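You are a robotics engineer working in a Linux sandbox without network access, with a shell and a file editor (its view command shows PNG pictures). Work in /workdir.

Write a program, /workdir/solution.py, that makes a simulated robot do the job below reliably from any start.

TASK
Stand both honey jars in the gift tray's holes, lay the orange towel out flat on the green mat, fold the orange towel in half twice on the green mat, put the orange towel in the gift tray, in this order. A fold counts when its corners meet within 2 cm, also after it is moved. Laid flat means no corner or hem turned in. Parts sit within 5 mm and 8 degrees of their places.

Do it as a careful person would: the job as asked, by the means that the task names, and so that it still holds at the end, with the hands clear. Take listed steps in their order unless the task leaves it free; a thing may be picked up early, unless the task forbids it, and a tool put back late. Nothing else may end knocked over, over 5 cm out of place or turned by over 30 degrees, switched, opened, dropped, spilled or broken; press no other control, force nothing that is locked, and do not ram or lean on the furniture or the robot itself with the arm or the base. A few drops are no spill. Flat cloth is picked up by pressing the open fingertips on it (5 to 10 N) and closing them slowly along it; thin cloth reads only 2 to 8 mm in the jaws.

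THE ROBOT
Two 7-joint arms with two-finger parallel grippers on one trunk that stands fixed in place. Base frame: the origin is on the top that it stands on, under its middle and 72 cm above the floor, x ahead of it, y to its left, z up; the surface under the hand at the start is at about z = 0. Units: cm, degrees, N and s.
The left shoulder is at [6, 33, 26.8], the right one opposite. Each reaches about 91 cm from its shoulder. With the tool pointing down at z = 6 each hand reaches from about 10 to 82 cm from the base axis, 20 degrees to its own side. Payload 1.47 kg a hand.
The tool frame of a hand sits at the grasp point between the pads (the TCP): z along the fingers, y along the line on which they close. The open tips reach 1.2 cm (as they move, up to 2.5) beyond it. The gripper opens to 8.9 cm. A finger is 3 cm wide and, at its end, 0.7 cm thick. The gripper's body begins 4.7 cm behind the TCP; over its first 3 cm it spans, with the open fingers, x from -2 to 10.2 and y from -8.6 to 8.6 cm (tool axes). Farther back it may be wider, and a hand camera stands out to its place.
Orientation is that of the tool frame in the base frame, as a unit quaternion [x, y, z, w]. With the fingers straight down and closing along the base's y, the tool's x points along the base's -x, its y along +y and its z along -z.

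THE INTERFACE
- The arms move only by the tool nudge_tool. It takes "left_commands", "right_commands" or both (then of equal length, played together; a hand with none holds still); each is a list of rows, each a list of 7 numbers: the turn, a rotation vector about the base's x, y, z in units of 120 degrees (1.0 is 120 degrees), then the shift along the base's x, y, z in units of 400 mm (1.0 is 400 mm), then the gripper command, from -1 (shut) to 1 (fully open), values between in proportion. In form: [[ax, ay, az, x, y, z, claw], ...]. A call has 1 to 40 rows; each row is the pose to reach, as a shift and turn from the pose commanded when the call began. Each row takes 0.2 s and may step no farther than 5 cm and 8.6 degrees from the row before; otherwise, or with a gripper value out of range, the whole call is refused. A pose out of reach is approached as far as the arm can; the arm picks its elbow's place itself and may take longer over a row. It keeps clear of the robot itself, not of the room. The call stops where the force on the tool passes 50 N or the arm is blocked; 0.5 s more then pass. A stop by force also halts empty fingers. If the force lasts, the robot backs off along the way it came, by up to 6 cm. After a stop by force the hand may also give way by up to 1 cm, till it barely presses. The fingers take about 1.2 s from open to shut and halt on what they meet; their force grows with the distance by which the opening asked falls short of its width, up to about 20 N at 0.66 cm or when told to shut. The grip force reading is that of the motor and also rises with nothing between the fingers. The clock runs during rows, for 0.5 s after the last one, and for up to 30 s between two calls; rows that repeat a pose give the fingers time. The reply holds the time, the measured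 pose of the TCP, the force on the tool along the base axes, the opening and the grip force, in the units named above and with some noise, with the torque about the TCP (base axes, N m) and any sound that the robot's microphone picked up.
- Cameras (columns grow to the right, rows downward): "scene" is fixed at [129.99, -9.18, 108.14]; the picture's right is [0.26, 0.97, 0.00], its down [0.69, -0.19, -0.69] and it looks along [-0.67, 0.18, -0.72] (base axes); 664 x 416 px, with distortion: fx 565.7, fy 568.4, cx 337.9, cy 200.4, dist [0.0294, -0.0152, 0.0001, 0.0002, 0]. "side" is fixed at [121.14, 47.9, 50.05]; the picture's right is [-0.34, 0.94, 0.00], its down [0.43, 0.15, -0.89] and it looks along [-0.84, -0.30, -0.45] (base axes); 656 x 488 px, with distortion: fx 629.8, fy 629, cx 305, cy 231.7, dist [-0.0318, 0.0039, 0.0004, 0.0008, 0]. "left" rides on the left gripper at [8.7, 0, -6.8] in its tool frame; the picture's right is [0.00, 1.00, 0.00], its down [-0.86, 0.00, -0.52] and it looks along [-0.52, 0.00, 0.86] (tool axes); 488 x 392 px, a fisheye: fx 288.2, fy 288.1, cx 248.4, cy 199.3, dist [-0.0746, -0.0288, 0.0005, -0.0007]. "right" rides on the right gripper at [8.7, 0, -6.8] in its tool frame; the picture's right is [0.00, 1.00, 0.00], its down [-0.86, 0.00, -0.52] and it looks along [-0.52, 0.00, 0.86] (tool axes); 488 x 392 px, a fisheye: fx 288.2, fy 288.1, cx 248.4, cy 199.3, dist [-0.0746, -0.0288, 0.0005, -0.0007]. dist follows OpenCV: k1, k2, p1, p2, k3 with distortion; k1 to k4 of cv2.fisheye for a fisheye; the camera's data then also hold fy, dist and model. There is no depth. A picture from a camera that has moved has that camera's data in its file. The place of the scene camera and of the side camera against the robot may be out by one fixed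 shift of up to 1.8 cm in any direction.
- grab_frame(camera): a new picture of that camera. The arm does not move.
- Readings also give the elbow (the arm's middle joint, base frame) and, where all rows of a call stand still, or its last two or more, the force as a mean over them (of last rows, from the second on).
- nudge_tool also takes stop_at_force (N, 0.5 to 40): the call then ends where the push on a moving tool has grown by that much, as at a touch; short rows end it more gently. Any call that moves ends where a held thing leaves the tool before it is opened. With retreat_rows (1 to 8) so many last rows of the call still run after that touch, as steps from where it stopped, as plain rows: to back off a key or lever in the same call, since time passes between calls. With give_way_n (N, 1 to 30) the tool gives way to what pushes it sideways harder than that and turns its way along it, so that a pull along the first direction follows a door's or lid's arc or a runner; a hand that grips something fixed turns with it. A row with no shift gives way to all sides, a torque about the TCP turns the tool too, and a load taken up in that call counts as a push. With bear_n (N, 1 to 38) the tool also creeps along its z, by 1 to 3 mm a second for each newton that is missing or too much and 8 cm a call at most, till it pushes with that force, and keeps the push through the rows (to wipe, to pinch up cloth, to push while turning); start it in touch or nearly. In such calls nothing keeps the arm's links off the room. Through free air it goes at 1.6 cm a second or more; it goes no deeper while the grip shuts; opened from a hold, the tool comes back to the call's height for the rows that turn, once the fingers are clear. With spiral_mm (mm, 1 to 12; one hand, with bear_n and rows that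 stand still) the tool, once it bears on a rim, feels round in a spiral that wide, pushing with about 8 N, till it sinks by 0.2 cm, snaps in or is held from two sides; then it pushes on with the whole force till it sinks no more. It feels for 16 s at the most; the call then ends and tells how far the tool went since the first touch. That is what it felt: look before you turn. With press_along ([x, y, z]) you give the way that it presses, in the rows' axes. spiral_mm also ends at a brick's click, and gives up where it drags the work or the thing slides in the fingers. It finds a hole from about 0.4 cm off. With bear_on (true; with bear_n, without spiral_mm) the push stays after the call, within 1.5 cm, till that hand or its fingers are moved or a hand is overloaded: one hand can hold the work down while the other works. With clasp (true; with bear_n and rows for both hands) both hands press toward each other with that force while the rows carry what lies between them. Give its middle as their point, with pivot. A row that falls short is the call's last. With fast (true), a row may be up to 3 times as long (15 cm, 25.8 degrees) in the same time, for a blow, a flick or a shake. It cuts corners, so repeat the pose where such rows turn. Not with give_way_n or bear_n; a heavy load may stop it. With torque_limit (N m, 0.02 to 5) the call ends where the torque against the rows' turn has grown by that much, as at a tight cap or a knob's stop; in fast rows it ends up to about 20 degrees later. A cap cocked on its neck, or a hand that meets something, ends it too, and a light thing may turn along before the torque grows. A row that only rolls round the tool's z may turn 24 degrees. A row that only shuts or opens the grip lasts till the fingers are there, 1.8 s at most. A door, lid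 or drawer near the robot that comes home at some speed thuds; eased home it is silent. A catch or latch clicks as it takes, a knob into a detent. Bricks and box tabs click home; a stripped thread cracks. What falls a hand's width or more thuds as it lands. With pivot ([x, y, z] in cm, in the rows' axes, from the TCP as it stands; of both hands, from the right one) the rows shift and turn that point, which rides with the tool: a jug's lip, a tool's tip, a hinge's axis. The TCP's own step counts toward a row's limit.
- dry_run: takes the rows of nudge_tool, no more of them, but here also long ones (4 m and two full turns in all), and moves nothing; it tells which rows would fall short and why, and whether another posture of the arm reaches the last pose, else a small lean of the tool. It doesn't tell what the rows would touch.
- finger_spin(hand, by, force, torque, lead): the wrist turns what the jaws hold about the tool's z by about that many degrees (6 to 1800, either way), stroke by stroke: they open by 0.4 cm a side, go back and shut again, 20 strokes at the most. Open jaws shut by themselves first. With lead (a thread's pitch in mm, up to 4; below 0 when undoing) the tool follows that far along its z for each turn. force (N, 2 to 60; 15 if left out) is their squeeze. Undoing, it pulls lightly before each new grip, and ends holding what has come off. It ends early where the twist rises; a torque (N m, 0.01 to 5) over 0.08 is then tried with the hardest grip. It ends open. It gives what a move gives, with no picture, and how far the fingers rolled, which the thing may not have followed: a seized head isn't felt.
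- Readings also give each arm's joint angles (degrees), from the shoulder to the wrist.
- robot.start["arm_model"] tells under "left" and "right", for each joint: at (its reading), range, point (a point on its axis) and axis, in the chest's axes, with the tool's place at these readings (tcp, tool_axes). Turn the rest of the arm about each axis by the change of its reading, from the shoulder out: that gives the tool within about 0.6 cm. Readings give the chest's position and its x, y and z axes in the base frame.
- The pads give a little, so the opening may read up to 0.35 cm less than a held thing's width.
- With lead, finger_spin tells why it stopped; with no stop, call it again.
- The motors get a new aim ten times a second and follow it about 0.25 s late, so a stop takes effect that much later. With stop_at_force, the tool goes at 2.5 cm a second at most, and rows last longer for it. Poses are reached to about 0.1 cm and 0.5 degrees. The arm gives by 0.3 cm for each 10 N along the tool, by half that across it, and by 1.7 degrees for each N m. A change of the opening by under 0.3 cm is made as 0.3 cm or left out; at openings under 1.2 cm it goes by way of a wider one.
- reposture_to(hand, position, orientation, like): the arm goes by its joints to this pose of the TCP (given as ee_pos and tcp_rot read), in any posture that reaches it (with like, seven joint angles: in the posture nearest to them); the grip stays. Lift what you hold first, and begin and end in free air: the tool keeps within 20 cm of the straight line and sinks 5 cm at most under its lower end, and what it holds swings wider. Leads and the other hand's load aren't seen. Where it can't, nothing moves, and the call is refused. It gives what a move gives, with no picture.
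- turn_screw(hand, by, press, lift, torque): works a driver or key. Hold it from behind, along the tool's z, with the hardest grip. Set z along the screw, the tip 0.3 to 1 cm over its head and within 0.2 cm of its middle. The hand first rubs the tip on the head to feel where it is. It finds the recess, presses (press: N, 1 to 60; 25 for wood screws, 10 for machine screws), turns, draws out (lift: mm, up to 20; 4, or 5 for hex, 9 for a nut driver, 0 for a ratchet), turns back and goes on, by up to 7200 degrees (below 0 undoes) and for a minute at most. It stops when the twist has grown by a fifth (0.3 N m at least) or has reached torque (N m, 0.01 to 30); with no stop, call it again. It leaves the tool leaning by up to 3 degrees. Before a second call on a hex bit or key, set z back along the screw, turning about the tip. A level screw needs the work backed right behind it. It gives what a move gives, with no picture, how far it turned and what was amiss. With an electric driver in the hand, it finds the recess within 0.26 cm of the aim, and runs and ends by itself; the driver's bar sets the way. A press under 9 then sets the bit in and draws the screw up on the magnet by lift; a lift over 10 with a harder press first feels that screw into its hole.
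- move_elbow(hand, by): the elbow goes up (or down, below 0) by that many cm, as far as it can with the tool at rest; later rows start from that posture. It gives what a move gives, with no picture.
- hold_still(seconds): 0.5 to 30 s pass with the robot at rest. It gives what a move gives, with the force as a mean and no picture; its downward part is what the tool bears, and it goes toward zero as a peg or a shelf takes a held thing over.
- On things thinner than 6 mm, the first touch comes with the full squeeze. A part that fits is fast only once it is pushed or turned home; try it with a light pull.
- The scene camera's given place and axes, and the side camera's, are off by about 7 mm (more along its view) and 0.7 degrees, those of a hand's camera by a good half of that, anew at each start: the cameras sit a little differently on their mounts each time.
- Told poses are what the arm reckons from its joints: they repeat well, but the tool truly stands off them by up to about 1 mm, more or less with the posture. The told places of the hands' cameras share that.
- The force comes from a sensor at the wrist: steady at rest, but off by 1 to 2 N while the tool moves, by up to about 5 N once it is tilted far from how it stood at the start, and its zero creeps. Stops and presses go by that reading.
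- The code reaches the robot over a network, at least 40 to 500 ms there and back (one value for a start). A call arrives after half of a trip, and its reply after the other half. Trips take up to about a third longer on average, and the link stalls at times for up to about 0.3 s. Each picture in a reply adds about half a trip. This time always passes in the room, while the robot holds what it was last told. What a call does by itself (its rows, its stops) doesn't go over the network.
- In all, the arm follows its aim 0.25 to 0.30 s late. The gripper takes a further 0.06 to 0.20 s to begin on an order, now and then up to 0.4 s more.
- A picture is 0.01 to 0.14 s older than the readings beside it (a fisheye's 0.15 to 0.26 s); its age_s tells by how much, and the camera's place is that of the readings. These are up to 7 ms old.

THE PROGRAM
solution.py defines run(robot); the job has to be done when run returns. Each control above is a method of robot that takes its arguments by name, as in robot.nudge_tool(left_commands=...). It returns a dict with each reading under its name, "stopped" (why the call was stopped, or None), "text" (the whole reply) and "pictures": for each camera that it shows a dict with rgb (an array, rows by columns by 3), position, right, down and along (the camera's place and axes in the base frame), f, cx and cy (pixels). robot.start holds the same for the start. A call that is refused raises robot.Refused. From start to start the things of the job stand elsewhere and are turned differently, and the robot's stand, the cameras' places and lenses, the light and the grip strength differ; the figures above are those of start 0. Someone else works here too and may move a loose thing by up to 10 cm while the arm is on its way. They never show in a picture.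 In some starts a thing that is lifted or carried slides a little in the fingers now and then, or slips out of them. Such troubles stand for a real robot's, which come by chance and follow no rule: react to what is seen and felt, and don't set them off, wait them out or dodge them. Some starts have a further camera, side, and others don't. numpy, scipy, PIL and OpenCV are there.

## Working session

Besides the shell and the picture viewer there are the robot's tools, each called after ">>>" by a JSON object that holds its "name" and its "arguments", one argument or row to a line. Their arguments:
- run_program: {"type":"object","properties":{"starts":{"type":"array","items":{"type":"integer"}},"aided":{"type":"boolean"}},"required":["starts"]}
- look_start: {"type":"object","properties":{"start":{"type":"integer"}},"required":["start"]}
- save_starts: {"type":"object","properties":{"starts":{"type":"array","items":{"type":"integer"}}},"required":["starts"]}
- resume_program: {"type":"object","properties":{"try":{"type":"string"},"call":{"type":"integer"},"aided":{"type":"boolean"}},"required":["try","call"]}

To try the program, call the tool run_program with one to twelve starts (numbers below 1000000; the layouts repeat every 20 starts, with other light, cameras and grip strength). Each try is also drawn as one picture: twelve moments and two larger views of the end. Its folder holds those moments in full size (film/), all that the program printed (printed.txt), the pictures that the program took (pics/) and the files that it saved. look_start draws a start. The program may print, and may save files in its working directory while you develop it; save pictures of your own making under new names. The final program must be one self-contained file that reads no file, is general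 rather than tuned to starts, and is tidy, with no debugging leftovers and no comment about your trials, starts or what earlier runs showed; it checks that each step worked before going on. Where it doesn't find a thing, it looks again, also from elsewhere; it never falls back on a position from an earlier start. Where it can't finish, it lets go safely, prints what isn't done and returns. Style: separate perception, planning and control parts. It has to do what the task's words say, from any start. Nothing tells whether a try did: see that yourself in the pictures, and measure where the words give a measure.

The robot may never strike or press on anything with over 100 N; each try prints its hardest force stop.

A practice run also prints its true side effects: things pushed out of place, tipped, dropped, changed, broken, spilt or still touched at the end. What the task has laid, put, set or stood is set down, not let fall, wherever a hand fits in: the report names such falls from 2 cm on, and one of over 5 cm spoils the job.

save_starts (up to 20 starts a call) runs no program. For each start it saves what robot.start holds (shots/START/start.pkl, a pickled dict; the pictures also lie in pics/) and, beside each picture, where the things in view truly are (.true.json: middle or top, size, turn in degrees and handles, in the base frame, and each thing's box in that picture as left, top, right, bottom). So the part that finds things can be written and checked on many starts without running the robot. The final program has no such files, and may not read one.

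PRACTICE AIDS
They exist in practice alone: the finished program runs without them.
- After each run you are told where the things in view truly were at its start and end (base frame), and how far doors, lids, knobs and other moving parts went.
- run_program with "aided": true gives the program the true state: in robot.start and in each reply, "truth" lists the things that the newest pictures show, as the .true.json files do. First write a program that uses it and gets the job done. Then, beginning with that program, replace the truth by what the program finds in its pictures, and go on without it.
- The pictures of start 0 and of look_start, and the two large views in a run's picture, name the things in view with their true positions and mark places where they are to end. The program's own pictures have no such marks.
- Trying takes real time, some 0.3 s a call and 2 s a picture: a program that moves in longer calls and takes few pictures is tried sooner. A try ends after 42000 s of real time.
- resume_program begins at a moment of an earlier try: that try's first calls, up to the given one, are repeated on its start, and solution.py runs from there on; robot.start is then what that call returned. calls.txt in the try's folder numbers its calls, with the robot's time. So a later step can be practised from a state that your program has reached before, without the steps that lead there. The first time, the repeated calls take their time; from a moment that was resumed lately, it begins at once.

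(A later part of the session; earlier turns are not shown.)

```bash
cd /workdir && wc -l src/*.py dev/*.py && cat src/a_head.py src/b_perception.py
```

```text
   55 src/a_head.py
  306 src/b_perception.py
  142 src/c_planning.py
  205 src/d_control.py
  319 src/e_job.py
  167 dev/base0.py
   22 dev/cam.py
   21 dev/e1.py
   12 dev/e10.py
   20 dev/e11.py
   21 dev/e12.py
   14 dev/e13.py
   21 dev/e14.py
   15 dev/e15.py
   13 dev/e16.py
   19 dev/e17.py
   26 dev/e2.py
   21 dev/e3.py
   18 dev/e4.py
   16 dev/e5.py
   32 dev/e6.py
   27 dev/e7.py
   17 dev/e8.py
   14 dev/e9.py
    5 dev/ed.py
   16 dev/lib.py
   17 dev/mont.py
   17 dev/pv.py
   33 dev/s.py
   17 dev/s2.py
   16 dev/t1.py
   11 dev/t2.py
   26 dev/t3.py
   14 dev/t4.py
   81 dev/trace.py
   51 dev/x1.py
   39 dev/x2.py
   17 dev/x3.py
 1903 total
"""Stand the honey jars in the gift tray, spread the towel on the mat, fold it twice and put it in the tray.

Lengths are in cm, angles in degrees, forces in N, all in the robot's base frame.
"""
from contextlib import suppress
from dataclasses import dataclass

import cv2
import numpy as np
from scipy.optimize import least_squares
from scipy.spatial.transform import Rotation

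cv2.setNumThreads(1)

HANDS = ('left', 'right')
SHOULDER = {'left': np.array([6., 33.]), 'right': np.array([6., -33.])}
FEET, FOOT_RADIUS = (*SHOULDER.values(), np.zeros(2)), 6.3
CAMERA_IN_TOOL = (8.7, 0., -6.8)
FULL_GAP = 8.9

JAR_RADIUS, JAR_HEIGHT, LID_RADIUS = 2.6, 7.6, 2.52
JAR_GRIP, JAR_GAP = 6.3, 7.
TRAY_SIZE, TRAY_RIM, TRAY_FLOOR = np.array([36., 21.8]), 3.6, .5
HOLES, HOLE_RADIUS, HOLE_RIM = ((-14.2, -7.), (-14.2, 7.)), 2.78, 2.5
COMPARTMENT = (3.5, 0.)
TOWEL_LENGTH, TOWEL_WIDTH = 43., 31.5
ONE_LAYER = .125
FOLDS = [dict(gaps=(4., 4.), inset=1.2, offset=0., gathered=1.3, rise=0., force=7., spare=6., roll=30., least=ONE_LAYER),
         dict(gaps=(7.8, 7.8), inset=1.3, offset=0., gathered=2., rise=.4, force=5., spare=6., roll=30., least=.3)]
PACK = dict(gap=7.8, inset=3., gathered=3., rise=.3, force=5., roll=15., start=6.5)


class Setback(Exception):
    """A step did not come out as planned."""


def unit(v):
    return np.asarray(v, float) / max(np.linalg.norm(v), 1e-9)


def heading(angle):
    return np.array([np.cos(np.radians(angle)), np.sin(np.radians(angle))])


def bearing(v):
    return float(np.degrees(np.arctan2(v[1], v[0])))


def normal(v):
    return np.array([-v[1], v[0]])


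def nearest_turn(angle, wanted, period=180.):
    """The angle, changed by whole periods, that comes closest to the wanted one."""
    return angle + period * round((wanted - angle) / period)


# --------------------------------------------------------------- perception

@dataclass
class Rectangle:
    middle: np.ndarray
    turn: float
    size: np.ndarray

    def axes(self):
        return np.array([heading(self.turn), heading(self.turn + 90)])

    def local(self, xy):
        return (xy - self.middle) @ self.axes().T

    def place(self, x, y):
        return self.middle + np.array([x, y]) @ self.axes()

    def outside(self, xy):
        """How far points lie beyond the nearest side; below zero inside."""
        return (np.abs(self.local(xy)) - self.size / 2).max(-1)

    def corners(self):
        return np.array([self.place(*(self.size / 2 * s)) for s in ((-1, -1), (1, -1), (1, 1), (-1, 1))])

    @staticmethod
    def around(points):
        middle, size, turn = cv2.minAreaRect(np.float32(points))
        upright = nearest_turn(turn, 0., 90.)
        return Rectangle(np.array(middle), upright, np.array(size[::-1] if round((upright - turn) / 90) % 2 else size))


class View:
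    """A picture of a hand's fisheye camera, taken with open fingers; mount corrects the camera's told place."""

    def __init__(self, picture, mount=np.zeros(6)):
        self.picture = picture
        told = np.array([picture['right'], picture['down'], picture['along']], float)
        self.origin = np.array(picture['position'], float) + mount[:3] @ told
        self.axes = Rotation.from_rotvec(mount[3:], degrees=True).as_matrix() @ told
        self.focus = np.array([picture['f'], picture['fy']])
        self.centre = np.array([picture['cx'], picture['cy']])

    def bend(self, angle):
        return angle * np.polyval([*self.picture['dist'][3::-1], 1.], angle ** 2)

    def pixels(self, points):
        d = (points - self.origin) @ self.axes.T
        off = np.linalg.norm(d[..., :2], axis=-1, keepdims=True) + 1e-9
        return self.centre + self.focus * d[..., :2] / off * self.bend(np.minimum(np.arctan2(off, d[..., 2:]), 1.2))

    def on_level(self, pixels, z=0.):
        d = (pixels - self.centre) / self.focus
        off = np.linalg.norm(d, axis=-1, keepdims=True) + 1e-9
        angles = np.linspace(0, 1.2, 240)
        rays = np.concatenate([d / off * np.tan(np.interp(off, self.bend(angles), angles)), np.ones_like(off)], -1)
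        rays = rays @ self.axes
        return self.origin[:2] + rays[..., :2] * (z - self.origin[2]) / np.minimum(rays[..., 2:], -1e-3)

    def shows(self, pixels):
        """Whether the pixels lie in the picture and clear of the hand's own fingers and body."""
        across, down = np.moveaxis(pixels - self.centre, -1, 0)
        framed = ((pixels > 2) & (pixels < np.array(self.picture['rgb'].shape[1::-1]) - 3)).all(-1)
        return framed & (np.hypot(across, down) < 245) & (down < 142) & ((down < 36) | (np.abs(across) < 72))


class Plan:
    """A view redrawn as seen from straight above, true to scale for what lies at the height z."""

    def __init__(self, view, middle, reach, z=0., cell=.15):
        steps = np.arange(-reach, reach, cell)
        self.cell, self.z, self.first = cell, z, np.asarray(middle) - reach
        self.xy = np.stack(np.meshgrid(steps, steps), -1) + middle
        pixels = view.pixels(np.dstack([self.xy, np.full(self.xy.shape[:2], z)]))
        self.seen = view.shows(pixels)
        self.rgb = cv2.remap(np.float32(view.picture['rgb']), np.float32(pixels), None, cv2.INTER_LINEAR)

    def disc(self, width):
        return cv2.getStructuringElement(cv2.MORPH_ELLIPSE, (int(width / self.cell) | 1,) * 2)

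    def morph(self, mask, how, width):
        return cv2.morphologyEx(np.uint8(mask), how, self.disc(width)) > 0

    def blur(self, image, width):
        return cv2.GaussianBlur(np.float32(image), (0, 0), width / self.cell)

    def outline(self, mask):
        return self.first + self.cell * largest_outline(mask)


def largest_outline(mask):
    outlines = cv2.findContours(np.uint8(mask), cv2.RETR_EXTERNAL, cv2.CHAIN_APPROX_NONE)[0]
    return max(outlines, key=cv2.contourArea)[:, 0].astype(float) if outlines else np.zeros((0, 2))


def is_green(rgb):
    red, green, blue = np.moveaxis(np.float32(rgb), -1, 0)
    return (green > 1.24 * red + 3) & (green > 1.02 * blue + 2)


def warmth(rgb):
    """Near 0 for white and grey, about 0.25 for pale wood, over 0.5 for orange and gold."""
    return (rgb[..., 0] - rgb[..., 2]) / (rgb[..., 0] + rgb[..., 2] + 10.)


def is_orange(rgb):
    return (warmth(rgb) > .38) & (rgb[..., 0] > 1.25 * rgb[..., 1])


def snap_to_edge(rgb, pixels):
    """Moves pixels near an edge of the mat's green to the steepest place of that edge."""
    red = cv2.GaussianBlur(np.float32(rgb[..., 0]), (0, 0), .9)
    slope = np.dstack([cv2.Sobel(red, cv2.CV_32F, 1, 0), cv2.Sobel(red, cv2.CV_32F, 0, 1)])
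    offsets = np.linspace(-2.5, 2.5, 11)
    for _ in range(2):
        across = cv2.remap(slope, np.float32(pixels[None]), None, cv2.INTER_LINEAR)[0]
        across /= np.linalg.norm(across, axis=1, keepdims=True) + 1e-6
        samples = cv2.remap(slope, np.float32(pixels + offsets[:, None, None] * across), None, cv2.INTER_LINEAR)
        weight = np.maximum((samples * across).sum(-1), 0) ** 3 + 1e-6
        pixels = pixels + (offsets @ weight / weight.sum(0))[:, None] * across
    return pixels


def mat_edge(view):
    """Pixels on the outline of the green area."""
    pixels = largest_outline(is_green(cv2.GaussianBlur(view.picture['rgb'], (0, 0), .8)))[::4]
    pixels = pixels[view.shows(pixels)]
    return snap_to_edge(view.picture['rgb'], pixels) if len(pixels) else pixels


def mat_points(view):
    return view.on_level(mat_edge(view))


def rough_mat(view):
    points = mat_points(view)
    return Rectangle.around(points) if len(points) > 60 else None


def fit_mat(pictures, mat):
    """Fits the mat's sides and the cameras' mounts to one another; pictures is a list of (hand, picture)."""
    edges = [mat_edge(View(picture)) for _, picture in pictures]

    def unpack(p):
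        return Rectangle(p[:2], p[2], p[3:5]), dict(zip(HANDS, p[5:].reshape(2, 6)))

    def misfit(p):
        sides, mounts = unpack(p)
        return [sides.outside(View(picture, mounts[hand]).on_level(edge))
                for (hand, picture), edge in zip(pictures, edges)]

    p = np.r_[mat.middle, mat.turn, mat.size, np.zeros(12)]
    for slack in (3., 1., .4, .25):
        near = np.abs(np.concatenate(misfit(p))) < slack
        p = least_squares(lambda q: np.r_[np.concatenate(misfit(q))[near], .3 * q[5:]], p,
                          loss='soft_l1', f_scale=slack / 4, max_nfev=12).x
    return unpack(p)


def find_brink(view, mat):
    """The x at which the table ends, beyond the mat."""
    first = mat.middle[0] + mat.size[0] / 2 + .7
    plan = Plan(view, (first + 6., mat.middle[1]), 6., cell=.1)
    steps = np.linalg.norm(np.diff(np.median(plan.blur(plan.rgb, .2), axis=0), axis=0), axis=1)
    return first + plan.cell * (steps.argmax() + .5)


def edge_directions(plan):
    """For each cell twice the direction of its edge, as a complex number of size 1 where the edge is clear."""
    shades = np.log(plan.blur(plan.rgb, plan.cell) + 8)
    slope = cv2.Sobel(shades, cv2.CV_32F, 1, 0) + 1j * cv2.Sobel(shades, cv2.CV_32F, 0, 1)
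    edges = (slope ** 2).sum(-1)
    return edges / (np.abs(edges) + .05) * plan.seen


def ring(radius, middle=(0., 0.)):
    """A drawing of a circle: its points and their normals as complex numbers."""
    spokes = np.exp(2j * np.pi * np.arange(0, 1, .01 / radius))
    return complex(*middle) + radius * spokes, spokes


def frame(size):
    corners = Rectangle(np.zeros(2), 0., size).corners() @ [1, 1j]
    sides = [np.linspace(a, b, int(8 * abs(b - a))) for a, b in zip(corners, np.roll(corners, -1))]
    return np.concatenate(sides), np.concatenate([np.full(len(s), 1j * np.exp(1j * np.angle(s[1] - s[0]))) for s in sides])


def match(plan, edges, points, normals):
    """How well a drawing fits the edges at each cell, from -1 to 1."""
    half = int(np.abs(np.r_[points.real, points.imag]).max() / plan.cell) + 4
    stencil = np.zeros((2 * half + 1,) * 2, complex)
    cells = np.int32(np.round([points.imag / plan.cell, points.real / plan.cell])) + half
    np.add.at(stencil, tuple(cells), normals ** 2 / len(points))
    return sum(cv2.filter2D(np.float32(part(edges)), -1, plan.blur(part(stencil), .9 * plan.cell),
                            borderType=cv2.BORDER_CONSTANT) for part in (np.real, np.imag))


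def circles(plan, radius, least):
    """Middles of round edges of that radius, the clearest first."""
    score = match(plan, edge_directions(plan), *ring(radius))
    peaks = np.argwhere((score > least) & (score >= cv2.dilate(score, plan.disc(4 * radius))))
    found = []
    for row, column in sorted(peaks, key=lambda peak: -score[tuple(peak)]):
        top = np.s_[max(row - 3, 0):row + 4, max(column - 3, 0):column + 4]
        weight = np.maximum(score[top] - .85 * score[row, column], 0)
        found.append(np.tensordot(weight, plan.xy[top], 2) / weight.sum())
    return found


def find_tray(view):
    """The tray by its rim and its holes, which lie at its own minus x end; None if it isn't seen well."""
    plan = Plan(view, view.origin[:2], 45., TRAY_RIM - .3, .35)
    edges = edge_directions(plan)
    parts = [frame(TRAY_SIZE)] + [ring(HOLE_RADIUS, hole) for hole in HOLES]
    points, normals = (np.concatenate(part) for part in zip(*parts))

    def best_at(turn):
        spin = np.exp(1j * np.radians(turn))
        score = match(plan, edges, points * spin, normals * spin)
        return score.max(), turn, plan.xy[np.unravel_index(score.argmax(), score.shape)]

    rough = max((best_at(turn) for turn in range(-180, 180, 4)), key=lambda fit: fit[0])[1]
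    score, turn, middle = max((best_at(rough + k / 2) for k in range(-5, 6)), key=lambda fit: fit[0])
    tray = Rectangle(middle, turn, TRAY_SIZE)
    wooden = np.mean(warmth(plan.rgb[plan.seen & (tray.outside(plan.xy) < 0)]) > .03) > .7
    return tray if score > .5 and wooden else None


def find_hole(view, near):
    found = circles(Plan(view, near, 5., HOLE_RIM, .1), HOLE_RADIUS, .3)
    return next((hole for hole in found if np.linalg.norm(hole - near) < 1.2), None)


def find_lids(view, near, reach, z=JAR_HEIGHT):
    """Middles of golden lids at the height z."""
    plan = Plan(view, near, reach, z, .1 if reach < 16 else .15)
    lids = []
    for middle in circles(plan, LID_RADIUS, .6):
        red, green, blue = plan.rgb[np.linalg.norm(plan.xy - middle, axis=-1) < .8 * LID_RADIUS].mean(0)
        if green > 1.08 * blue and 1.4 * green > red > .85 * green:
            lids.append(middle)
    return lids


def find_heap(view, mat, tray):
    """The place where orange stripes lie thickest on the table, or None."""
    plan = Plan(view, view.origin[:2], 45., 2., .25)
    warm = warmth(plan.blur(plan.rgb, .2))
    pale_or_green = (warm < .22) & (plan.rgb.max(-1) > 45) & plan.seen
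    table = plan.morph(plan.morph(pale_or_green, cv2.MORPH_OPEN, .8), cv2.MORPH_CLOSE, 5.)
    stripes = is_orange(plan.rgb) & table & plan.seen & (tray.outside(plan.xy) > 2.5) & (mat.outside(plan.xy) < 30)
    density = plan.blur(stripes, 3.)
    return plan.xy[np.unravel_index(density.argmax(), density.shape)] if density.max() > .08 else None


def clear_of_robot(xy):
    return np.min([np.linalg.norm(xy - foot, axis=-1) for foot in FEET], axis=0) - FOOT_RADIUS


def stripe_bearing(view, xy):
    """The bearing of the towel's stripes round that place, from -90 to 90; they run along its long hems."""
    return np.degrees(np.angle(-edge_directions(Plan(view, xy, 3.5, 1.)).sum())) / 2


class Silhouette:
    """The outline of the towel on and beside the mat; edge is the part of it that shows against the green."""

    def __init__(self, view, mat, brink, z=.3):
        plan = Plan(view, mat.middle, 32., z)
        rgb = plan.blur(plan.rgb, .12)
        clear = plan.seen & (clear_of_robot(plan.xy) > .5)
        field = clear & (mat.outside(plan.xy) < -.5)
        beside = clear & ~field & (plan.xy < [brink - .5, mat.middle[1] + 20.]).all(-1) & (plan.xy[..., 0] > 15.)
        cloth = plan.morph(field & ~is_green(rgb), cv2.MORPH_OPEN, .7)
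        stripes = plan.morph(beside & is_orange(rgb), cv2.MORPH_OPEN, .4)
        cloth |= beside & plan.morph(cloth | stripes, cv2.MORPH_CLOSE, 8.)
        cells = largest_outline(cloth).astype(int)
        self.outline = plan.first + plan.cell * cells
        self.inside = plan.xy[cloth]
        self.edge = self.outline[plan.morph(field, cv2.MORPH_ERODE, .5)[cells[:, 1], cells[:, 0]]]
        if len(self.edge) < 80:
            raise Setback('the towel is not on the mat')
        pixels = view.pixels(np.c_[self.edge, np.full(len(self.edge), z)])
        self.edge = view.on_level(snap_to_edge(view.picture['rgb'], pixels), z)

    def tip(self, direction):
        """The point that sticks out farthest in that direction, and the way from it into the cloth."""
        tip = self.outline[np.argmax(self.outline @ direction)]
        return tip, unit(self.inside[np.linalg.norm(self.inside - tip, axis=1) < 4.5].mean(0) - tip)

    def rectangle(self, size):
        """The rectangle of about that size that fits the edge best."""
        rough = Rectangle.around(self.outline)

        def misfit(p):
            return np.r_[Rectangle(p[:2], p[2], p[3:]).outside(self.edge), .7 * (p[3:] - size)]

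        p = least_squares(misfit, np.r_[rough.middle, rough.turn, rough.size], loss='soft_l1', f_scale=.2).x
        return Rectangle(p[:2], p[2], p[3:])

    def flaw(self, sheet):
        """How far the towel's edge and corners stray from the rectangle at most."""
        corners = sheet.corners()[clear_of_robot(sheet.corners()) > .9]
        missing = [np.linalg.norm(self.outline - corner, axis=1).min() for corner in corners]
        return max([np.abs(sheet.outside(self.edge)).max(), *missing])
```

```bash
cd /workdir && cat src/c_planning.py src/d_control.py
```

```text
# ----------------------------------------------------------------- planning

def pose(xy, z, yaw=180., lean=(0., 0.), gap=0.):
    """A hand's pose. At yaw 180 its camera is on the far side; lean is where and how far the fingers point."""
    return np.array([xy[0], xy[1], z, yaw, lean[0], lean[1], gap], float)


def changed(old, xy=None, z=None, yaw=None, lean=None, gap=None, shift=(0., 0., 0.)):
    new = old.copy()
    for part, value in ((slice(0, 2), xy), (2, z), (3, yaw), (slice(4, 6), lean), (6, gap)):
        if value is not None:
            new[part] = value
    new[:3] += shift
    return new


def raised(old, by):
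    return changed(old, shift=(0., 0., by))


def orientation(p):
    lean = Rotation.from_rotvec([p[5], -p[4], 0], degrees=True)
    return lean * Rotation.from_euler('z', p[3], degrees=True) * Rotation.from_quat([0, 1, 0, 0])


def nearest_hand(xy):
    return min(HANDS, key=lambda hand: np.linalg.norm(xy - SHOULDER[hand]))


def easy_yaw(hand, xy):
    """The yaw at which the wrist is in the middle of its range."""
    return bearing(xy - SHOULDER[hand]) + 180.


def lean_to_reach(hand, xy):
    """Close to its shoulder a hand has to point its fingers toward it."""
    inward = SHOULDER[hand] - xy
    return unit(inward) * np.interp(np.linalg.norm(inward), [11., 14., 19.5], [36., 22., 0.])


def fingertips(hand, xy, height=0., yaw=180., gap=0., lean=(0., 0.)):
    """The pose that has the fingertips at that height over xy."""
    p = pose(xy, height, yaw, lean + lean_to_reach(hand, np.asarray(xy)), gap)
    length = np.interp(gap, [4., 5., 6., 7., 8., FULL_GAP], [2.5, 2.4, 2.25, 2., 1.65, 1.2])
    p[:3] -= orientation(p).apply([0, 0, length])
    return raised(p, 1.2 * np.sin(np.radians(np.linalg.norm(p[4:6]))))


def watching(xy, height, yaw=180., pitch=13.):
    """The pose that has the camera at that height over xy; at a pitch of 31 it looks straight down."""
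    p = pose(xy, height, yaw, -pitch * heading(yaw), FULL_GAP)
    p[:3] -= orientation(p).apply(CAMERA_IN_TOOL)
    return p


def parked(hand):
    return pose(SHOULDER[hand] * [1, 1.55] + [25, 0], 28., gap=FULL_GAP)


def way_round(hand, start, goal, height, parts=5):
    """Up to the height, in an arc round the shoulder, and down to the goal."""
    def polar(p):
        out = p[:2] - SHOULDER[hand]
        lean = complex(*p[4:6]) / complex(*heading(p[3]))
        return np.array([np.linalg.norm(out), bearing(out), max(p[2], height), p[3], lean.real, lean.imag])

    way = [changed(start, z=max(start[2], height))]
    for radius, azimuth, z, yaw, ahead, aside in np.linspace(polar(start), polar(goal), parts + 1)[1:]:
        lean = ahead * heading(yaw) + aside * heading(yaw + 90)
        way.append(pose(SHOULDER[hand] + radius * heading(azimuth), z, yaw, lean, goal[6]))
    return way + [goal]


def clearance(grip, jar):
    """The room between the gripper at that pose and a jar that stands at that place."""
    wall = [[*(jar + JAR_RADIUS * heading(angle)), z] for angle in range(0, 360, 20) for z in (4., 6., 8.1)]
    wall = orientation(grip).inv().apply(wall - grip[:3])
    boxes = (([-1.5, -4.6, 0.], [1.5, 4.6, 2.5]), ([-1.5, -6., -2.], [1.5, 6., 0.]),
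             ([-2., -8.6, -4.7], [2., 8.6, -2.]), ([-2., -8.6, -12.], [12., 8.6, -4.7]))
    return min(np.linalg.norm(wall - np.clip(wall, low, high), axis=1).min() for low, high in boxes)


def jar_grips(hand, jar, hole, others):
    """Pairs of poses, for taking the jar and for setting it in the hole, that keep it upright; the best first."""
    def choices(place, z, pitch):
        needed = lean_to_reach(hand, place)
        for off in range(-90, 91, 15):
            yaw = easy_yaw(hand, place) + off
            grip = pose(place, z, yaw, pitch * heading(yaw), JAR_GAP)
            room = min([clearance(grip, other) for other in others] + [2.])
            if room > .4 and grip[4:6] @ unit(needed) >= np.linalg.norm(needed) - 2:
                yield abs(off) / 30 - 2 * room, grip

    pairs = [(pitch / 5 + cost + more, take, put) for pitch in (0., 12., 20., 26., 32.)
             for cost, take in choices(jar, JAR_GRIP, pitch)
             for more, put in choices(hole, JAR_GRIP + TRAY_FLOOR, pitch)]
    return [pair[1:] for pair in sorted(pairs, key=lambda pair: pair[0])]


def distance_to_way(way, xy):
    points = np.concatenate([np.linspace(a[:2], b[:2], 8) for a, b in zip(way, way[1:])])
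    return np.linalg.norm(points - xy, axis=1).min()


def both_hands(middle, span, height, line=-90., yaw=180., lean=(0., 0.), gap=0.):
    """Poses for both hands, span apart; line is the bearing from the left fingertips to the right ones."""
    half = heading(line) * span / 2
    return {hand: fingertips(hand, middle + side * half, height, yaw, gap, lean) for hand, side in zip(HANDS, (-1, 1))}


def in_turn(*stations):
    """Joins poses for several hands into a way for each."""
    return {hand: [station[hand] for station in stations] for hand in stations[0]}


def tip_grip(hand, tip, inward, gap):
    """The pose for pinching a corner that lies alone."""
    at = tip + (gap / 2 + .2) * inward
    return fingertips(hand, at, 0., nearest_turn(bearing(inward) + 90., (easy_yaw(hand, at) + 180) / 2), gap)


def laying_down(start, end, hanging, roll=0., drag=0.):
    """Places, heights and leans that trail hanging cloth from start toward end.

    The way sinks at 45 degrees. Length to spare, or at least the drag, is used up as the cloth touches down.
    """
    length, along, drop = np.linalg.norm(end - start), unit(end - start), hanging + 1.2
    spare = max(length - drop, drag)
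    for part in np.linspace(0, 1, 9):
        done = min(part * drop + spare * np.interp(part, [0, .25, 1], [0, .6, 1]), length)
        yield start + along * done, hanging + 2. - part * drop, -along * roll * part ** 1.5


def spreading_place(mat):
    """Where the towel is to lie flat: on the mat, as far from the robot's feet as that allows."""
    far = min(mat.middle[0] + mat.size[0] / 2 - 1., 56.5)
    near = max(far - TOWEL_WIDTH, SHOULDER['left'][0] + FOOT_RADIUS)
    side = mat.middle[1] - mat.size[1] / 2 + (1.8 if near > 18 else 0.)
    return Rectangle(np.array([near + TOWEL_WIDTH / 2, side + TOWEL_LENGTH / 2]), 0.,
                     np.array([TOWEL_WIDTH, TOWEL_LENGTH]))


# ------------------------------------------------------------------ control

class Arms:
    """Moves the two hands along straight lines between poses and keeps the newest readings."""

    def __init__(self, robot):
        self.robot = robot
        self.readings = dict(robot.start)
        self.aim = {}
        for hand in HANDS:
            self.aim[hand] = pose((0, 0), 0, gap=FULL_GAP)
            self.adopt_measured(hand)

    def at(self, hand):
        return np.array(self.readings[hand + '_ee_pos'], float)

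    def turned(self, hand):
        return Rotation.from_quat(self.readings[hand + '_tcp_rot'])

    def tips(self, hand):
        return self.at(hand) + self.turned(hand).apply([0, 0, 2.5])

    def span(self):
        return np.linalg.norm(self.tips('left') - self.tips('right'))

    def width(self, hand):
        return self.readings[hand + '_grip_width']

    def call(self, control, **arguments):
        try:
            reply = getattr(self.robot, control)(**arguments)
        except self.robot.Refused as refusal:
            raise Setback(f'{control} was refused: {refusal}')
        self.readings.update(reply)
        return reply

    def adopt_measured(self, hand):
        fingers = self.turned(hand).apply([0, 0, 1])
        lean = unit(fingers[:2]) * np.degrees(np.arccos(np.clip(-fingers[2], -1, 1)))
        upright = Rotation.from_rotvec([-lean[1], lean[0], 0], degrees=True) * self.turned(hand)
        yaw = nearest_turn(bearing(upright.apply([-1, 0, 0])), self.aim[hand][3], 360.)
        self.aim[hand] = pose(self.at(hand), self.at(hand)[2], yaw, lean, self.aim[hand][6])

    def commands(self, paths):
        rows = {}
        for hand, poses in paths.items():
            back = self.turned(hand).inv()
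            rows[hand + '_commands'] = [
                [*((orientation(p) * back).as_rotvec(degrees=True) / 120).tolist(),
                 *((p[:3] - self.at(hand)) / 40).tolist(),
                 float(np.clip(2 * p[6] / FULL_GAP - 1, -1, 1))] for p in poses]
        return rows

    def interpolate(self, ways, step, turn):
        """Cuts the ways, lists of poses of equal length for each hand, into rows that keep in step."""
        paths = {hand: [] for hand in ways}
        last = {hand: changed(self.aim[hand], xy=self.at(hand)[:2], z=self.at(hand)[2]) for hand in ways}
        for stops in zip(*ways.values()):
            stops = dict(zip(ways, stops))
            legs = [stops[hand] - last[hand] for hand in ways]
            count = int(np.ceil(max(max(np.linalg.norm(d[:3]) / step, (abs(d[3]) + np.linalg.norm(d[4:6])) / turn, 1)
                                    for d in legs)))
            for hand, d in zip(ways, legs):
                paths[hand] += [last[hand] + d * k / count for k in range(1, count + 1)]
            last = stops
        return paths

    def follow(self, ways, step=4.5, turn=7., **options):
        """Moves through the ways and returns why the move was stopped, or None."""
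        paths = self.interpolate(ways, step, turn)
        count = len(next(iter(paths.values())))
        for first in range(0, count, 40):
            part = {hand: poses[first:first + 40] for hand, poses in paths.items()}
            stopped = self.call('nudge_tool', **self.commands(part), **options)['stopped']
            for hand, poses in part.items():
                self.aim[hand] = poses[-1].copy()
            if stopped or 'bear_n' in options or any(self.is_off(hand) for hand in part):
                for hand in part:
                    self.adopt_measured(hand)
                return stopped or (None if 'bear_n' in options else 'fell short')
        return None

    def is_off(self, hand):
        twist = (orientation(self.aim[hand]) * self.turned(hand).inv()).magnitude()
        return np.linalg.norm(self.aim[hand][:3] - self.at(hand)) > 1.5 or np.degrees(twist) > 3

    def can_follow(self, ways):
        return 'fall short' not in self.robot.dry_run(**self.commands(self.interpolate(ways, 60., 60.)))['text']

    def reposture(self, hand, goal):
        """Goes to the pose with the elbow straight up and the wrist in the middle of its range."""
        azimuth = bearing(goal[:2] - SHOULDER[hand])
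        like = [-azimuth, -15., 0., 110., 0., 75., goal[3] - azimuth - 180.]
        self.call('reposture_to', hand=hand, position=goal[:3].tolist(),
                  orientation=orientation(goal).as_quat().tolist(), like=like)
        self.aim[hand] = changed(goal, gap=self.aim[hand][6])


class Hands(Arms):
    """What the hands can do with jars and cloth. A skill that doesn't work raises Setback."""

    def move(self, ways, **options):
        stopped = self.follow(ways, **options)
        if stopped:
            raise Setback(stopped)

    def travel(self, goals, height=16.):
        """Takes empty hands to their goals over everything that stands on the table."""
        for _ in range(3):
            stopped = self.follow({hand: way_round(hand, self.aim[hand], goal, height) + [goal]
                                   for hand, goal in goals.items()})
            if not stopped:
                return
            for hand in goals:
                self.unwind(hand)
        raise Setback(stopped)

    def unwind(self, hand):
        """Brings an empty hand out of an awkward posture."""
        out = self.at(hand)[:2] - SHOULDER[hand]
        xy = SHOULDER[hand] + unit(out) * np.clip(np.linalg.norm(out), 28., 50.)
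        self.follow({hand: [changed(raised(self.aim[hand], 6.), lean=lean_to_reach(hand, self.at(hand)[:2]))]})
        self.follow({hand: [changed(self.aim[hand], xy=xy, z=24., lean=(0., 0.))]})
        if self.at(hand)[2] > 18.:
            with suppress(Setback):
                self.reposture(hand, pose(xy, 28., easy_yaw(hand, xy)))

    def picture(self, hand, goal, **others):
        self.travel({hand: goal, **others})
        return self.snapshot(hand)

    def snapshot(self, hand):
        return self.call('grab_frame', camera=hand)['pictures'][hand]

    def set_gap(self, hands, gap):
        self.follow({hand: [changed(self.aim[hand], gap=gap)] * 2 for hand in hands})

    def lower(self, hand, goal, force):
        """Goes to the goal unless the hand touches something first, and tells whether it did."""
        return self.follow({hand: [goal]}, step=.5, stop_at_force=force) is not None

    def let_go(self, hands, gap=4.):
        self.set_gap(hands, gap)
        up = {hand: [raised(self.aim[hand], 6.)] for hand in hands}
        if self.follow(up):
            self.follow(up)

    def take_jar(self, hand, grip):
        self.move({hand: [changed(grip, z=JAR_HEIGHT + 4.)]})
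        if self.lower(hand, grip, 5.):
            raise Setback('the fingers met something beside the jar')
        self.set_gap([hand], 0.)
        if abs(self.width(hand) - 2 * JAR_RADIUS) > .5:
            raise Setback('the jar is not in the fingers')

    def seat_jar(self, hand, seated):
        """Lowers the held jar into a hole, feeling for it if the jar lands on the rim."""
        self.lower(hand, raised(seated, -.6), 4.)
        if 1. < self.at(hand)[2] - seated[2] < 2.3:
            self.follow({hand: [self.aim[hand]] * 3}, bear_n=8., spiral_mm=5., press_along=[0, 0, -1])
        if self.at(hand)[2] > seated[2] + 1.:
            raise Setback('the jar did not go into the hole')

    def pinch(self, grips, gathered=1.3, rise=0., least=ONE_LAYER, force=7.):
        """Presses the open fingertips on the cloth, gathers a ridge between them and shuts on it."""
        self.reach_down(grips)
        self.gather(grips, gathered, rise, least, force)

    def reach_down(self, poses):
        self.travel({hand: raised(p, 5.) for hand, p in poses.items()}, 12.)
        self.move({hand: [raised(p, .45)] for hand, p in poses.items()}, step=2.)

    def gather(self, hands, gathered, rise=0., least=ONE_LAYER, force=7.):
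        self.follow({hand: [changed(self.aim[hand], gap=gap) for gap in np.linspace(self.aim[hand][6], gathered, 6)]
                     for hand in hands}, bear_n=force)
        self.follow({hand: [changed(raised(self.aim[hand], rise), gap=0.)] * 2 for hand in hands})
        self.move({hand: [raised(self.aim[hand], 2.)] * 2 for hand in hands}, step=1.)
        self.check_held(hands, least)

    def drag(self, starts, ends):
        """Bears on flat cloth with shut fingers and takes it along."""
        self.reach_down(starts)
        self.follow({hand: [self.aim[hand], raised(end, .3)] for hand, end in ends.items()}, step=.6, bear_n=4.)
        self.move({hand: [raised(self.aim[hand], 6.)] for hand in ends})

    def check_held(self, hands, least=ONE_LAYER):
        if any(self.width(hand) < least for hand in hands):
            raise Setback('the towel is not in the fingers')

    def put_back(self, hands):
        self.follow({hand: [changed(self.aim[hand], z=3.1)] for hand in hands}, step=1., stop_at_force=4.)
        self.let_go(hands)

    def carry(self, ways, step=3.):
        self.move(ways, step=step)
        self.check_held(ways)

    def stretch(self, middle, height, widest):
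        """Draws the hands apart till the cloth between them is taut, and returns their distance."""
        if not self.follow(in_turn(both_hands(middle, widest, height)), step=.5, stop_at_force=2.5):
            raise Setback('the towel did not come taut')
        self.check_held(HANDS)
        return self.span() - .5
```

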